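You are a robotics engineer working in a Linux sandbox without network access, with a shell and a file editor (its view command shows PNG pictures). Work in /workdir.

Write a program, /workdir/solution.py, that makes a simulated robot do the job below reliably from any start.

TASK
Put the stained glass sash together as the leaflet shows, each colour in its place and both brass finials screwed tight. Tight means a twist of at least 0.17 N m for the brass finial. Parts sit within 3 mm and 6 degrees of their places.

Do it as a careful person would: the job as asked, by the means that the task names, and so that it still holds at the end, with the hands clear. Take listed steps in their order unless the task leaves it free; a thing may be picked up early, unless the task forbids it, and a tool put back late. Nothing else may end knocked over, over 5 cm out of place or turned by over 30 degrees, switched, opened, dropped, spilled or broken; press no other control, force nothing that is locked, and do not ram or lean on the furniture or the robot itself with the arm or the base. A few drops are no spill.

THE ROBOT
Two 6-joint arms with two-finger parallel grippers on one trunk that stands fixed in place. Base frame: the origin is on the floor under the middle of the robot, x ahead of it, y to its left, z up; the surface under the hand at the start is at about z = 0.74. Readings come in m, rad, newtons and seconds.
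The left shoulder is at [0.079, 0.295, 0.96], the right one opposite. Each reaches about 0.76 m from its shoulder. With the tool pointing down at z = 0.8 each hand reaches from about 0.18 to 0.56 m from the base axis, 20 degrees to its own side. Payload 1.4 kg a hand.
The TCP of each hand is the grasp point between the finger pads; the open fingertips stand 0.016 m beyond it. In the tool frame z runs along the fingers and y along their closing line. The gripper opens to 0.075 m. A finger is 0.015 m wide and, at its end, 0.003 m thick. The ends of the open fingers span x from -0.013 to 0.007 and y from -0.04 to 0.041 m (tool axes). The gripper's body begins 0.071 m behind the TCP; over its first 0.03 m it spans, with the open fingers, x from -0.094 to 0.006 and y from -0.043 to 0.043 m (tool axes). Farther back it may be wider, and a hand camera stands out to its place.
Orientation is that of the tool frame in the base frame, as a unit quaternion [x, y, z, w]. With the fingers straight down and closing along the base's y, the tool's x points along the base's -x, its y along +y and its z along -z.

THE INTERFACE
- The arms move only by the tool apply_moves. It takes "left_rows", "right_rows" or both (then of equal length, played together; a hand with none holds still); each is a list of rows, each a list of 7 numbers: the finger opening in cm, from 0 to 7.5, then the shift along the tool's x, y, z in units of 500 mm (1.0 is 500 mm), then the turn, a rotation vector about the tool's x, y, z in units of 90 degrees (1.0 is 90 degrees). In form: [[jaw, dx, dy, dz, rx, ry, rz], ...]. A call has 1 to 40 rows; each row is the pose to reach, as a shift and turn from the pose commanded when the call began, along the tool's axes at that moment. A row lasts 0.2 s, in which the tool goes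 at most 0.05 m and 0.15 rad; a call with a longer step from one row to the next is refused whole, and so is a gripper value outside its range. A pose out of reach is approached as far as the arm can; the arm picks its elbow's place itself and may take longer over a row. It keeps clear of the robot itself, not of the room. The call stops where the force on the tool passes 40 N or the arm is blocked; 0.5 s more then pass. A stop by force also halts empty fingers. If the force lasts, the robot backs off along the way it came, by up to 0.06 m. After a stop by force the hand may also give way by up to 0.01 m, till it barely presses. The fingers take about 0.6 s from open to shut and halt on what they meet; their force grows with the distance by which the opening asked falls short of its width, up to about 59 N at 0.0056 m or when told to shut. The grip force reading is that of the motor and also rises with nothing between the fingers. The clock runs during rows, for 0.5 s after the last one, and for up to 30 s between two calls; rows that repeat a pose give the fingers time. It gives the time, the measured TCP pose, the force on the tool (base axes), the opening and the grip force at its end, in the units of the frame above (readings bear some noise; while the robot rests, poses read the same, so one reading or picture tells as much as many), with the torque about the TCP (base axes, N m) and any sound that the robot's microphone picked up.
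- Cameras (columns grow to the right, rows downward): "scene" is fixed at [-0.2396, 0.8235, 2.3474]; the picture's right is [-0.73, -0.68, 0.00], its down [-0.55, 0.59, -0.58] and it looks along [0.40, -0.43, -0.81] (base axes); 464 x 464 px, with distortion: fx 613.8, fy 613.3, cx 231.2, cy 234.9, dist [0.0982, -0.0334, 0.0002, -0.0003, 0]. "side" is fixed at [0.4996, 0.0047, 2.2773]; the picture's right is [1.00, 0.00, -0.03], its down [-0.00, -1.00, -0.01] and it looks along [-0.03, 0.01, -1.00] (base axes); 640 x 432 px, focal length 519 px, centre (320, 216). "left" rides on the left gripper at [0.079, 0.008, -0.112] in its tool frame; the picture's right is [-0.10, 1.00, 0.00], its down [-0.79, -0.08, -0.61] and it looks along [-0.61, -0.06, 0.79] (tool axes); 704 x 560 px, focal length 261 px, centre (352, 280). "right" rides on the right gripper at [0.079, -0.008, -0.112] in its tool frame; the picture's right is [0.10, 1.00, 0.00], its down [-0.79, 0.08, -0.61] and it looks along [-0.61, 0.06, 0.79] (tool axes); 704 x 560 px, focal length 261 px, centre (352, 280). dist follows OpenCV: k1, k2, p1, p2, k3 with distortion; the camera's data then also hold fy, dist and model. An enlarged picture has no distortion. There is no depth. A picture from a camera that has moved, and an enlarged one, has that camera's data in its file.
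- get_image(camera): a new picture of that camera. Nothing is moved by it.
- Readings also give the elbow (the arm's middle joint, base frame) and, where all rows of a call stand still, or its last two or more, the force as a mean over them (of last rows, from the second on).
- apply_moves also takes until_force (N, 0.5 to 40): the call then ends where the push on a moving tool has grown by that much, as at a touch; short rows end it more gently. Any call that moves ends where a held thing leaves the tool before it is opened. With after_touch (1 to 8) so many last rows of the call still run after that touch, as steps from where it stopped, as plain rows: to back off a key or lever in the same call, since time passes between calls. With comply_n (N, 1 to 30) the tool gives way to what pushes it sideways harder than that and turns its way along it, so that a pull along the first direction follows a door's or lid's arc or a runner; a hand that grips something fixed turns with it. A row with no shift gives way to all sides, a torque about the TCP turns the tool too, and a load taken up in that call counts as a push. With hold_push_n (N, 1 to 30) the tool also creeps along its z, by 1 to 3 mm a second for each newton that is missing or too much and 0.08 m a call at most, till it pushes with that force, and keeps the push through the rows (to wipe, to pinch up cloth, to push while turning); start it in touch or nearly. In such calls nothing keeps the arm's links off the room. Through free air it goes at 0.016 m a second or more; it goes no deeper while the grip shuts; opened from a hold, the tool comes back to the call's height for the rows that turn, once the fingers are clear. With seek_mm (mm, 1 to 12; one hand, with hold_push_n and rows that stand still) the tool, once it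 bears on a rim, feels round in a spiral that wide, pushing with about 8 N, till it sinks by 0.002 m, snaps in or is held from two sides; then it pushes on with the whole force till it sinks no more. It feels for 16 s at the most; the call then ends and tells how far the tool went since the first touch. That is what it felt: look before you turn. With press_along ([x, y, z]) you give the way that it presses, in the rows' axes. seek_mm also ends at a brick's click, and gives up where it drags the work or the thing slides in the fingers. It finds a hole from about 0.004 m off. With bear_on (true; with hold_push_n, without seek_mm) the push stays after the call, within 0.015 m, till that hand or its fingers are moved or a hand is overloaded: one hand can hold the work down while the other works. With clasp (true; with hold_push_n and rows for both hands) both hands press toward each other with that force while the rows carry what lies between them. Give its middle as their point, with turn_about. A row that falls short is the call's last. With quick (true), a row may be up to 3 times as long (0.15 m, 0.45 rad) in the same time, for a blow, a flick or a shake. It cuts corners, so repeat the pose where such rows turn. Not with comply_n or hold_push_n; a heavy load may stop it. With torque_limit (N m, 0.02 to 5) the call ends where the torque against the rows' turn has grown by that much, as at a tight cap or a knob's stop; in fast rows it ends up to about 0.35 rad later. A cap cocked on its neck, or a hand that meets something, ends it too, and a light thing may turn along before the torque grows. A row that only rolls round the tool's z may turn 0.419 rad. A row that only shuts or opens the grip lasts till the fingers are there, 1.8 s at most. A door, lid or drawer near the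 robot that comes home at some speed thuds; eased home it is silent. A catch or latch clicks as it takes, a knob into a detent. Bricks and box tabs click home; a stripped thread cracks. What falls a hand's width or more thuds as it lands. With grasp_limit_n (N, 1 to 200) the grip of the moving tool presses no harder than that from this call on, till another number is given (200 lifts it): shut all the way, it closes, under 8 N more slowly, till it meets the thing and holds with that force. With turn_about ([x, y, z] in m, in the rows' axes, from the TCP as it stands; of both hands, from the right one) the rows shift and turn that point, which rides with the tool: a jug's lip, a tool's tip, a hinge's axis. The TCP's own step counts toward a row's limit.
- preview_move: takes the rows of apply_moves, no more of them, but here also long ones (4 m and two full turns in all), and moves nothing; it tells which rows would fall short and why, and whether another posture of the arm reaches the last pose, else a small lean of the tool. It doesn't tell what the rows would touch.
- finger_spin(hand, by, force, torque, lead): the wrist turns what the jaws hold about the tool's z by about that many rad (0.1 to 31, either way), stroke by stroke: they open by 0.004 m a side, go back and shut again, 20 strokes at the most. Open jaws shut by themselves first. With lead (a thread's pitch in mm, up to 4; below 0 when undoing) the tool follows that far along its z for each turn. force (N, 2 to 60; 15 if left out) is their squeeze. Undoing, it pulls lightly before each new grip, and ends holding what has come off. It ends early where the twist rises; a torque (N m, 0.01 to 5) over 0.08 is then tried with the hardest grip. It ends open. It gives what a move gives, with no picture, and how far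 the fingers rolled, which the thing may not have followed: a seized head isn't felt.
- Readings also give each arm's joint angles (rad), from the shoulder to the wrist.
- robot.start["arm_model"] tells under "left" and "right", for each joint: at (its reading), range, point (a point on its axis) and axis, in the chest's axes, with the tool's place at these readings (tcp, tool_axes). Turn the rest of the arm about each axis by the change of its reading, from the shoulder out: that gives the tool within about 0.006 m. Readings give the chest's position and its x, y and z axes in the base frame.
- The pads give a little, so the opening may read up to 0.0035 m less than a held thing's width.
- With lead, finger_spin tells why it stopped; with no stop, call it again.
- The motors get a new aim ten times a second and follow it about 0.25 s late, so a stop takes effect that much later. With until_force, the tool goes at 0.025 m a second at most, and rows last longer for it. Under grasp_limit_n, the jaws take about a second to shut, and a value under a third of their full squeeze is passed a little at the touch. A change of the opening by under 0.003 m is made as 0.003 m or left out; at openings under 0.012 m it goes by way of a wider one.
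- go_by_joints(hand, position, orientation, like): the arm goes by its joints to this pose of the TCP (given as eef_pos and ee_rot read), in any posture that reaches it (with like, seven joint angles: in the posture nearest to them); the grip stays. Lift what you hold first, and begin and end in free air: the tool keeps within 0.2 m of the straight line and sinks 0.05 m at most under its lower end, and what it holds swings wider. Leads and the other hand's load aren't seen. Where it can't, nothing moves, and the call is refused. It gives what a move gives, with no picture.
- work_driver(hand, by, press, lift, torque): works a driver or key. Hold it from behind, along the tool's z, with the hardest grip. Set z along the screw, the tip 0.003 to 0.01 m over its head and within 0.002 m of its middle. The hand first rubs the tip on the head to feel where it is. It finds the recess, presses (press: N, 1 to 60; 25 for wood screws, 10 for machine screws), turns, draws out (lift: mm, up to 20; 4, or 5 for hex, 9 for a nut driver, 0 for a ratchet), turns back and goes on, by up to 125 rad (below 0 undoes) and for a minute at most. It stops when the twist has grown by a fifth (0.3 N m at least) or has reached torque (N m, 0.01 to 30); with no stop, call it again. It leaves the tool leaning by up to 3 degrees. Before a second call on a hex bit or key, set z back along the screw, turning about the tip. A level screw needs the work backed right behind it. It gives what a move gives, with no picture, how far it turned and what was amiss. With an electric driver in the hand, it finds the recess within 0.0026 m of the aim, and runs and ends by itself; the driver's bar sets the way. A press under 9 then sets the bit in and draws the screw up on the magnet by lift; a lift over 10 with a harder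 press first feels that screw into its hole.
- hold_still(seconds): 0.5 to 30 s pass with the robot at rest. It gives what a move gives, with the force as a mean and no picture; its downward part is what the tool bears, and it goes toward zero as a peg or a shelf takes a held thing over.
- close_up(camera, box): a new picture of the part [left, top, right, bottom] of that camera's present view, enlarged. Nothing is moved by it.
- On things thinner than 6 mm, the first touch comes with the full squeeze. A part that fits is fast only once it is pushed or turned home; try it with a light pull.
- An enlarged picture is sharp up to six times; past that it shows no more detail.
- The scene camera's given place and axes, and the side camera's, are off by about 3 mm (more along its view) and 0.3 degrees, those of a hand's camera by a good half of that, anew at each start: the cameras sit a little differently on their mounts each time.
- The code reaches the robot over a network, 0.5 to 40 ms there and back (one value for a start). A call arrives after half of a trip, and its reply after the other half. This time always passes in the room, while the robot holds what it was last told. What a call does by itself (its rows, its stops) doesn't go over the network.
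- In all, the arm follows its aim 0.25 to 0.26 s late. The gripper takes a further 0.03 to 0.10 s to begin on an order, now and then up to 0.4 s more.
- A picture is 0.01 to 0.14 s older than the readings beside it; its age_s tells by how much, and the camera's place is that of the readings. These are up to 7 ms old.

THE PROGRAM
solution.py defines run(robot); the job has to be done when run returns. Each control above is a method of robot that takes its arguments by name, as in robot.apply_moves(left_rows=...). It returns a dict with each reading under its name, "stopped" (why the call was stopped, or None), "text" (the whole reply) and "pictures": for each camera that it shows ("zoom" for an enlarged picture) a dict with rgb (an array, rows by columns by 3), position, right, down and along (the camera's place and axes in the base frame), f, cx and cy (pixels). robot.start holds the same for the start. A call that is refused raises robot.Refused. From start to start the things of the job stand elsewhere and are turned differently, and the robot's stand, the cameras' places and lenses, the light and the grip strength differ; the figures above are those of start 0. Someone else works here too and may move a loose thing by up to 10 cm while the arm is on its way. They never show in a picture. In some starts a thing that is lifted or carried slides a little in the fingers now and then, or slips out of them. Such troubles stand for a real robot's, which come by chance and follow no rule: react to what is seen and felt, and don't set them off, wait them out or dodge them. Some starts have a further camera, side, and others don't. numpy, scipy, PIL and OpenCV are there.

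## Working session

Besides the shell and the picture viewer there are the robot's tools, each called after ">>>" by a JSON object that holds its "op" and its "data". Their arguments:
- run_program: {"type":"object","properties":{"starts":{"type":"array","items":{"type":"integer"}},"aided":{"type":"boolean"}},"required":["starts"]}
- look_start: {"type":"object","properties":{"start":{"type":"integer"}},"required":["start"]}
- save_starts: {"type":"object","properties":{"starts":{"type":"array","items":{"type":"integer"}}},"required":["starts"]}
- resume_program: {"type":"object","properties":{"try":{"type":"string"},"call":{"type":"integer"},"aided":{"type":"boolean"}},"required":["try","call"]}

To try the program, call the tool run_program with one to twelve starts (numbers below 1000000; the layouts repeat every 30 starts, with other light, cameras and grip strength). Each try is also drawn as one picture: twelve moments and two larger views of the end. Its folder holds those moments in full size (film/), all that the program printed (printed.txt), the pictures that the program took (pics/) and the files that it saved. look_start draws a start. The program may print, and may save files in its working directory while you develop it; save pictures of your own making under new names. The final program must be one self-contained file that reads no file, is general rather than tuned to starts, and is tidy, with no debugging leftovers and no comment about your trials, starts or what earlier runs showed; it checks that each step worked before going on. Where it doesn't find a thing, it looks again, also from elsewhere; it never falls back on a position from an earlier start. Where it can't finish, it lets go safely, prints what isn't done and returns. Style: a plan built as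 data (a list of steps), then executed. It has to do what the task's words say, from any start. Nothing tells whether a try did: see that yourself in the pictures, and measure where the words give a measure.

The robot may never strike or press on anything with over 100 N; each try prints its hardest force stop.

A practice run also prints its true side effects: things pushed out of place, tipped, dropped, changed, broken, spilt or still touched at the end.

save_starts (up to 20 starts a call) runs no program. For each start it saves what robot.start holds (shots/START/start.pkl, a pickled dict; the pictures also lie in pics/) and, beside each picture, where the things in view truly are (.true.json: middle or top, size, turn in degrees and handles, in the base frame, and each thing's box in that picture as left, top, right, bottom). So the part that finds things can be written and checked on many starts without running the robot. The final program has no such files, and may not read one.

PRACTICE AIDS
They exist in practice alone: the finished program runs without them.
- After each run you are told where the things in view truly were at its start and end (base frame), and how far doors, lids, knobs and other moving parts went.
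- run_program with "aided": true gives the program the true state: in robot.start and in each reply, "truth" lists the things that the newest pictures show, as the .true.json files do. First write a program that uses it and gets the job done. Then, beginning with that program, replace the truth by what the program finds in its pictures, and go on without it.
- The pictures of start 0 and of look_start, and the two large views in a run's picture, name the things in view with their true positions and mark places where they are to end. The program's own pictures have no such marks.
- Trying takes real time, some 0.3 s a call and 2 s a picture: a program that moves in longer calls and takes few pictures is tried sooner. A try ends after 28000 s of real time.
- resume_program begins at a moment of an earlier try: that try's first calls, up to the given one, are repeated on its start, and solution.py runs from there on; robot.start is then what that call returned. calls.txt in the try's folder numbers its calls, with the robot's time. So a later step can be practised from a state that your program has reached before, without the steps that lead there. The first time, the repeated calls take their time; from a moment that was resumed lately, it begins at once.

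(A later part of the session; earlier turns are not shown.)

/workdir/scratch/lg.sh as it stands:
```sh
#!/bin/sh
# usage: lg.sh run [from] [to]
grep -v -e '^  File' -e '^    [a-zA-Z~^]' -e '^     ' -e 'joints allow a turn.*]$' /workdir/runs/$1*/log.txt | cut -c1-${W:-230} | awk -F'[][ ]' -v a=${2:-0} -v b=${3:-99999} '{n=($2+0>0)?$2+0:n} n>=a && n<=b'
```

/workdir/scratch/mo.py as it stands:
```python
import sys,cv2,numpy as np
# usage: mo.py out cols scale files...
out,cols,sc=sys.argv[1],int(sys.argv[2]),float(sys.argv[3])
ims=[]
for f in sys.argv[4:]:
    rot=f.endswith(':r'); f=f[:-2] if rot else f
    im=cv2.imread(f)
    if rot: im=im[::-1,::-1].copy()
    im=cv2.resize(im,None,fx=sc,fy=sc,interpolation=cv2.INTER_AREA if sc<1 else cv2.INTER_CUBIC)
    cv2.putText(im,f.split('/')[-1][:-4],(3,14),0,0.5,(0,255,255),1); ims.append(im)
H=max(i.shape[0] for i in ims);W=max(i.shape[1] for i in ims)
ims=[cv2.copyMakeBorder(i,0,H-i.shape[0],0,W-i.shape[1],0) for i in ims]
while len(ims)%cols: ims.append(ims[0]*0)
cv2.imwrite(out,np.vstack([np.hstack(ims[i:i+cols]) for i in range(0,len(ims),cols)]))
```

```bash
cd /workdir; sh scratch/lg.sh 025_start128 1040 1125 | cut -c1-170; cat dev/ex9.py | head -50
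```

```text
[1042 1696s w3163]   twist 45 False h -0.4 off [-0.6 -0.7  0.  25. ]
[1045 1697s w3165]   look lr finial 0.52 d[ 0.   0.   0.1  0.1 -0.   0.1]; frame -1.00 d[ 0.1 -0.1  0.   0.   0.  -0. ]
[1045 1697s w3165]   settle 0 [-0.24 -0.14 -0.84] -> [-0.24 -0.14 -0.84] [ 0.11  0.01 -0.13]
[1048 1706s w3184]   twist 25 False h -0.3 off [ 1.8 -2.1 -0.2 84.8]
[1051 1708s w3187]   look lr finial 0.50 d[-0.  -0.  -0.1 -0.1 -0.  -0. ]; frame -1.00 d[-0.1  0.1  0.   0.   0.  -0. ]
[1053 1710s w3189]   settle 2 [1.44 1.39 0.49] -> [ 0.47  0.3  -1.8 ] [-0.14 -0.12  0.02]
[1056 1726s w3226]   twist 45 False h -0.4 off [-1.  -1.1 -1.7 24.7]
[1059 1727s w3229]   look lr finial 0.51 d[ 0. -0.  0.  0. -0.  0.]; frame -1.00 d[ 0.1  0.   0.   0.   0.  -0. ]
[1060 1728s w3230]   settle 1 [ 0.52  1.15 -0.62] -> [0.78 0.58 0.06] [-0.19  0.15 -0.08]
[1063 1736s w3246]   twist 25 False h -0.3 off [ 0.5 -4.4  0.6 84.7]
[1066 1738s w3249]   look lr finial 0.51 d[-0.  0. -0.  0.  0.  0.]; frame -1.00 d[-0.1  0.   0.   0.   0.  -0. ]
[1070 1742s w3252]   settle 4 [1.15 0.74 1.12] -> [-1.15  1.04 -1.55] [ 0.08  0.23 -0.22]
[1073 1758s w3296]   twist 45 False h -0.4 off [-1.1 -1.3 -1.4 24.3]
[1076 1759s w3299]   look lr finial 0.51 d[-0. -0.  0.  0.  0.  0.]; frame -1.00 d[-0.  0.  0.  0.  0. -0.]
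[1079 1762s w3301]   settle 3 [ 1.07 -1.37  0.87] -> [-0.76 -0.16 -0.84] [ 0.2   0.29 -0.16]
[1082 1770s w3322]   twist 25 False h -0.4 off [ 1.9 -2.4  0.1 84.6]
[1085 1772s w3326]   look lr finial 0.50 d[ 0.  -0.  -0.  -0.  -0.   0.1]; frame -1.00 d[-0.   0.1 -0.   0.   0.  -0. ]
[1088 1775s w3328]   settle 3 [2.1  1.24 2.26] -> [-0.21  0.26 -1.22] [ 0.02  0.22 -0.04]
[1091 1792s w3378]   twist 45 False h -0.4 off [-1.4 -1.7 -0.8 24.4]
[1094 1793s w3380]   look lr finial 0.51 d[-0.   0.  -0.   0.1 -0.1  0. ]; frame -1.00 d[ 0.1  0.   0.  -0.   0.  -0. ]
[1096 1795s w3381]   settle 2 [ 0.05 -1.19 -0.48] -> [ 0.8   0.42 -0.14] [-0.09 -0.13 -0.17]
[1099 1802s w3396]   twist 25 False h -0.4 off [ 2.1 -3.5  0.7 84.7]
[1102 1804s w3399]   look lr finial 0.52 d[ 0.  0. -0. -0.  0.  0.]; frame -1.00 d[-0.1 -0.  -0.   0.   0.  -0. ]
[1103 1806s w3400]   settle 1 [-0.7   0.74  0.87] -> [-0.34 -0.89  0.48] [ 0.04  0.03 -0.18]
[1106 1819s w3427]   twist 45 False h -0.4 off [-1.6 -1.7  0.8 24.9]
[1109 1820s w3429]   look lr finial 0.52 d[ 0.  0. -0.  0. -0.  0.]; frame -1.00 d[ 0.1 -0.1  0.   0.   0.   0. ]
[1109 1820s w3429]   settle 0 [-0.4  -0.79 -1.6 ] -> [-0.4  -0.79 -1.6 ] [ 0.04  0.16 -0.01]
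[1111 1826s w3438]    ! apply_moves stopped in row 13 (left hand): the torque grew by the amount asked; the commanded pose is now the measured one
[1112 1827s w3439]   twist 25 True h -0.4 off [ 0.6 -4.4 -0.9 62.3]
[1115 1829s w3442]   look lr finial 0.52 d[-0.  0. -0. -0.  0. -0.]; frame -1.00 d[-0.2  0.1  0.   0.   0.  -0. ]
[1119 1833s w3444]   settle 4 [ 2.66 -1.99  0.46] -> [ 2.08 -1.7   0.83] [-0.25 -0.03 -0.2 ]
[1122 1851s w3478]   twist 45 False h -0.4 off [-2.2 -1.6  0.9 24.5]
[1125 1852s w3480]   look lr finial 0.50 d[ 0.  -0.   0.1 -0.   0.  -0. ]; frame -1.00 d[ 0.1  0.   0.   0.   0.  -0. ]
RESUME='/workdir/runs/018_start7/state_0225.pkl'; SAVE_OVERLAYS=True; UPTO=13
def tru(self):
    t=ROBOT[0].last.get('truth') or []; t=t.get('things',t) if isinstance(t,dict) else t
    return [(x['name'][:6],x['centre'],x['yaw'],x.get('tilt')) for x in t if x['name'] in('brass finial','sash frame') and x['centre'][2]>.8]
def wrench(arm): return 'F',np.round(arm.reply[arm.hand+'_wrist_force'],1),'T',np.round(arm.reply[arm.hand+'_wrist_torque'],2),'lag',((arm.aim-arm.q)*1000).round(0)
def stroke_turns(arm,seat):
    angles=np.arange(360,-360,-5)*DEG; G=GRASPS['finial'].poses[0]
    q=arm.solve(seat@shift(np.array([0*Z,.034*Z]))[:,None]@turn(Z,angles)@G); ok=np.isfinite(posture_costs(q)).all(axis=0)
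    runs=[r[ok[r]] for r in np.split(np.arange(len(ok)),np.flatnonzero(np.diff(ok))+1)]; r=max(runs,key=len); cut=max(0,len(r)-41)//2
    return angles[r[cut:len(r)-cut]]
def install_finial(self,step,way):
    arm,part=way.arm,way.body; G=GRASPS['finial'].poses[0]
    self.take(way); arm.glide(shift(.012*Z)@arm.pose(),0.008,learn=False)
    angles=stroke_turns(arm,self.frame.pose()@seat_of(step)); log('range',angles[[0,-1]]/DEG)
    part.put(arm,part.relative()@way.grasp.poses@inverse(G),doubt([1,1,1],1))
    fitting=Fitting(step,arm,part,self.frame,turn(Z,angles[0])); turns=turn(Z,angles-angles[0])
    self.travel(arm,arm.solve(fitting.tool(fitting.entry+0.018),margin=0.5))
    busy=arm.solve(fitting.seat()@turns[::6]@G,margin=0)
    eyes=[arm]+self.watch(arm.other,np.vstack(fitting.spots()),busy,arm.pose()[:3,0])
    self.locate([part,self.frame],eyes,[corners(part,self.frame)])
    self.align(fitting,eyes,fitting.entry+5*MM); self.enter(fitting,(0,0),False)
    self.locate([part,self.frame],eyes,fitting.spots(),leeways=(1,)); log('seat',in_seat(fitting),tru(self))
    hold=inverse(part.relative()); h=fitting.height(); arm.burden=[]; limit=.25; stops=0
    for i in range(14):
        path=arm.solve(fitting.seat(h-1*MM)@turns@hold,margin=.2); q0=arm.q[5]
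        try: arm.follow(path,0.04 if not stops else .015,learn=False,torque_limit=limit)
        except Trouble: stops+=1; limit+=.15
        log('stroke',i,'rolled %.2f'%(arm.q[5]-q0),*wrench(arm),'tool',tw(inverse(fitting.seat())@arm.pose())[:3])
        arm.grip(.036); k=np.abs(path[:,5]-arm.q[5]).argmin()
        part.put(self.frame,seat_of(step,h),doubt([.3,.3,2],1))
        if k>1: arm.follow(path[:k][::-1],0.09,quick=True)
        try: self.locate([part,self.frame],eyes,fitting.spots(),leeways=(1,4))
        except Lost: pass
        h=fitting.height(); hold=G; log('seat',tw(inverse(seat_of(step))@part.relative()),tru(self))
        if stops>=4: break
        self.settle(arm,fitting.seat(h)@G,within=1*MM); arm.grip(0,25)
    self.withdraw(arm,Z)
def run(robot):
    ROBOT[0]=robot=Counted(robot)
    W=load(RESUME); robot.n=int(RESUME[-8:-4]); sc=W.scene; P=W.planner; F=W.frame
    try:
        while W.done<UPTO:
            dump(W,'state_%04d.pkl'%robot.n)
            step,part=P.jobs(STEPS[W.done:],sc.poses())[0]; log('STEP',step)
            install_finial(W,step,P.fitting(step,part,sc.poses()))
            W.done+=1
        dump(W,'state_%04d.pkl'%robot.n)
    except Exception as e:
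        log(traceback.format_exc()); print(repr(e))
    log(STATS,'cpu',time.process_time())
```

```bash
cd /workdir; sh scratch/lg.sh 025_start123 54 98 | cut -c1-170 | grep -v overview; echo; sh scratch/lg.sh 025_start146 346 445 | cut -c1-190 | grep -v -e settle; echo;  sh scratch/lg.sh 025_start141 80 100 | cut -c1-170;  sh scratch/lg.sh 025_start135 140 146 | cut -c1-300
```

```text
[54 105s w367]   look r head rail 0.73 d[-0.2 -0.2  0.   0.   0.  -0.1]
[54 105s w367]   down at (26,2,87)
[54 105s w367] CARRY finial to (33,56,-7)
[54 105s w367] take finial left hand grasp [-10.   0.  10.   0. 105.   0.]  at [28.2 39.1 75.2]
[56 110s w382]   look l finial 0.42/0.42/0.42/0.42 d[ 0.   1.1  0.  -0.2 -0.  -0. ]
[58 114s w392]   look l finial 0.43/0.44/0.43/0.42 d[ 0.  -0.1  0.2  0.  -0.  -0. ]
[60 117s w394]   settle 1 [-0.26 -1.76 -0.45] -> [-0.6  -0.07 -0.08] [-0.05 -0.31 -0.31]
[61 118s w395]   width 23.5 force 60
[64 123s w410]   look l finial 0.49 d[0.7 0.1 0.5 0.1 0.1 0. ]
[70 129s w422]   LOST l finial 0.11/0.10/0.10/0.10 d[0. 0. 0. 0. 0. 0.]
[70 129s w423] ### Couldn't bring the frame and the parts in reach yet: the finial isn't where it was.
[70 129s w423]     at prepare > carry > set_down > locate
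[74 135s w436]   LOST lr finial 0.06/0.08/0.08/0.08 d[0. 0. 0. 0. 0. 0.]
[97 168s w506]   prove finial True [35. 55.] 38
[97 168s w514] site (37,2,90) bad 1 2s fraL
[97 168s w526] site (37,2,90) bad 1 2s fraL
[97 168s w538] site (37,4,80) bad 1 2s fraL
[97 168s w549] site (37,-0,90) bad 1 2s fraR
[97 168s w557] site (37,1,80) bad 1 2s fraR
[97 168s w565] site (34,2,90) bad 1 2s fraL
[97 168s w576] site (37,2,70) bad 1 2s heaR fraL
[97 168s w582] site (34,-0,90) bad 1 2s fraL
[97 168s w582] CARRY frame to (37,2,-90)
[98 191s w595] take frame left hand grasp [ 134.    0.  140. -110.  110.   30.]  at [58.8  7.  83.7]

[346 577s w1252]   look lr red pane 0.61 d[ 0.1  0.   0.   0.  -0.  -0. ]
[346 577s w1252] TASK 6 set in the blue pane at -87.4 mm
[346 577s w1259] site (37,-6,-270) bad 0.01 2s bloL racL~ racL
[346 577s w1259] CARRY block to (48,-16,-184)
[347 587s w1264] take block left hand grasp [  -0.  -39.   23. -104.  104.   38.]  at [45.7 16.8 75.1]
[349 592s w1287]   look l block 0.30/0.45/0.29/0.46 d[ 0.2  1.7  0.  -0.   0.  -0. ]
[351 598s w1299]   look l block 0.44/0.48/0.43/0.48 d[-0.1  0.4 -0.  -0.  -0.   0.1]
[354 606s w1304]   width 59.4 force 59
[357 612s w1339]   LOST l block 0.18/0.19/0.18/0.19/0.14/0.12/0.09/0.03/0.00/0.00/0.00 d[0. 0. 0. 0. 0. 0.]
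[357 612s w1339] ### Couldn't set in the blue pane at -87.4 mm yet: the block isn't where it was.
[357 612s w1339]     at install > fetch > prepare > carry > locate
[366 632s w1360]   look l block 0.27/0.29/0.29/0.29 d[-0.1 -1.4  0.  -0.  -0.   0.6]
[366 632s w1368] site (37,-6,-270) bad 0.01 2s bloL racL~ racL
[366 632s w1368] CARRY block to (50,-12,-180)
[366 632s w1368] take block left hand grasp [  -0.  -39.   23. -104.  104.   38.]  at [45.6 16.8 75.2]
[368 637s w1387]   look l block 0.29/0.46/0.30/0.57 d[-0.8  2.1  0.  -0.  -0.  -0.3]
[370 643s w1395]   look l block 0.49 d[-0.1 -0.1 -0.  -0.  -0.   0. ]
[373 647s w1397]   width 59.4 force 59
[376 652s w1425]   LOST l block 0.16/0.15/0.16/0.15/0.16/0.09/0.11/0.08/0.00/0.00/0.00 d[0. 0. 0. 0. 0. 0.]
[376 652s w1426] ### Couldn't set in the blue pane at -87.4 mm yet: the block isn't where it was.
[376 652s w1426]     at install > fetch > prepare > carry > locate
[385 671s w1448]   look l block 0.27/0.29/0.29/0.29 d[-0.1 -1.1  0.  -0.   0.  -0.2]
[385 671s w1456] site (37,-6,-270) bad 0.01 2s bloL racL~ racL
[385 671s w1456] CARRY block to (52,-10,-167)
[385 671s w1456] take block left hand grasp [  -0.  -37.   25. -110.  110.   30.]  at [45.6 16.8 75.2]
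[387 676s w1465]   look l block 0.29/0.51 d[-0.5  1.8  0.  -0.   0.  -0.2]
[389 680s w1470]   look l block 0.57 d[-0.1  0.4  0.  -0.   0.   0. ]
[391 683s w1472]   width 59.4 force 60
[394 688s w1499]   look l block 0.25/0.25/0.25/0.25/0.25/0.25/0.16/0.08/0.00/0.00/0.00 d[ 0.1 -0.7 -0.1 -0.1 -0.2 -0.2]
[400 700s w1516]   look l block 0.29/0.29/0.29/0.29 d[ 0.4  0.5 -0.  -0.   0.  -0.3]
[400 700s w1516]   down at (52,-10,-168)
[400 700s w1516] CARRY rack to (58,15,73)
[400 700s w1516] take rack left hand grasp [  1.  64.  72.  -0. 179. -22.] rough at [65.  13.1 75. ]
[402 708s w1522]   look l rack 0.64 d[-0.2  0.  -0.  -0.   0.   0. ]
[404 710s w1526]   look l rack 0.62 d[-0.2 -0.4 -0.  -0.   0.   0. ]
[407 713s w1528]   width 15.6 force 0
[415 726s w1542]   look l rack 0.63 d[-0.4 -5.6 -0.   0.  -0.   0.4]
[415 726s w1542]   down at (60,15,73)
[415 726s w1546] site (37,-6,-270) bad 0 1s racL
[415 726s w1546] CARRY rack to (42,16,73)
[415 726s w1546] take rack left hand grasp [  21.   60.   27. -179.    0.   16.]  at [60.3 14.6 75. ]
[417 739s w1569]   look l rack 0.59 d[ 1.3 -2.5 -0.   0.   0.   0.4]
[419 742s w1573]   look l rack 0.60 d[-0.4  0.1 -0.   0.   0.  -0.1]
[421 746s w1576]   width 19.8 force 12
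[430 764s w1601]   look l rack 0.60 d[1.1 1.2 0.  0.  0.  0.3]
[430 764s w1601]   down at (42,16,74)
[430 764s w1601] take blue pane right hand grasp [-13.   0.  70.   0. 160.   0.]  at [36.5 17.8 77.8]
[433 777s w1616]   look r blue pane 0.12/0.17/0.12/0.29 d[-0.5  5.5  0.3  2.  -2.8  8.1]
[435 781s w1627]   look r blue pane 0.10/0.22/0.09/0.70 d[ 3.1 -5.5  0.6 -8.9  1.  -8.9]
[435 781s w1627] ### Couldn't set in the blue pane at -87.4 mm yet: the blue pane stands a little elsewhere.
[435 781s w1627]     at install > transfer > take
[437 786s w1632] take blue pane right hand grasp [  8.   0.  69.   0. 150.   0.]  at [36.2 18.1 77.8]
[439 788s w1638]   look r blue pane 0.57 d[-3.1 -1.  -0.8 -1.2  2.2  1. ]
[441 791s w1644]   look r blue pane 0.57 d[ 0.2  0.  -0.1 -0.1 -0.1  0. ]
[443 793s w1647]   width 3.0 force 60

[85 162s w568]   look l cross bar 0.57 d[-0.9  1.  -0.  -0.   0.   0.1]
[85 162s w568]   down at (48,-10,-79)
[85 162s w568] CARRY cross bar to (34,54,-125)
[85 162s w568] take cross bar left hand grasp [ -1.   3.  23. 171.  -0.  -0.] rough at [61.  24.2 74.7]
[87 169s w584]   look l cross bar 0.57 d[ 1.2  1.8  0.  -0.  -0.   0.2]
[89 171s w587]   look l cross bar 0.52 d[ 0.4 -0.  -0.  -0.  -0.   0.2]
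[90 172s w588]   settle 0 [ 0.37 -0.49  0.01] -> [ 0.37 -0.49  0.01] [-0.19 -0.22 -0.03]
[92 174s w589] ### Couldn't bring the frame and the parts in reach yet: the cross bar isn't where it was.
[92 174s w589]     at prepare > carry > take
[98 183s w600]   look lr cross bar 0.49 d[ 1.  -3.3 -0.  -0.  -0.  -0.5]
[98 183s w609] site (38,-0,90) bad 0.01 3s croL~ heaR fraL
[98 183s w609] CARRY cross bar to (36,52,-178)
[98 183s w609] take cross bar left hand grasp [ -1.   3.  23. 171.  -0.  -0.] rough at [61.2 24.4 74.7]
[141 332s w979]   look r frame 0.64 d[-1.  -1.3  0.  -0.   0.  -0.4]
[141 332s w979]   down at (38,-8,89)
[141 332s w979] TASK 2 set in the upright at -43.7 mm
[141 332s w979] take upright left hand grasp [  0.   0. 115.   0. 155.   0.]  at [56.3 34.8 82.8]
[142 339s w989]    ! apply_moves left hand out of reach, approached as far as the arm can: row 9 (row 9: the arm can't take that pose from this posture; short by 0.027 m and 0.105 rad)
[142 339s w989] ### Couldn't set in the upright at -43.7 mm yet: the left hand was stopped: out of reach.
[142 339s w989]     at install > transfer > take > travel > follow > send
[142 339s w989] take upright left hand grasp [  0.   0. 115.   0. 155.   0.]  at [56.3 34.8 82.8]
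[145 345s w995]   look l upright 0.56 d[-0.3  0.  -0.   0.   0.1 -0. ]
```

```bash
cd /workdir; python scratch/mo.py scratch/a.png 3 0.8 runs/025_start123/o0070_0.jpg runs/025_start123/o0074_0.jpg runs/025_start123/o0074_1.jpg runs/025_start146/o0357_0.jpg runs/025_start146/o0376_0.jpg runs/025_start146/o1023_0.jpg
```

```text
(no output)
```

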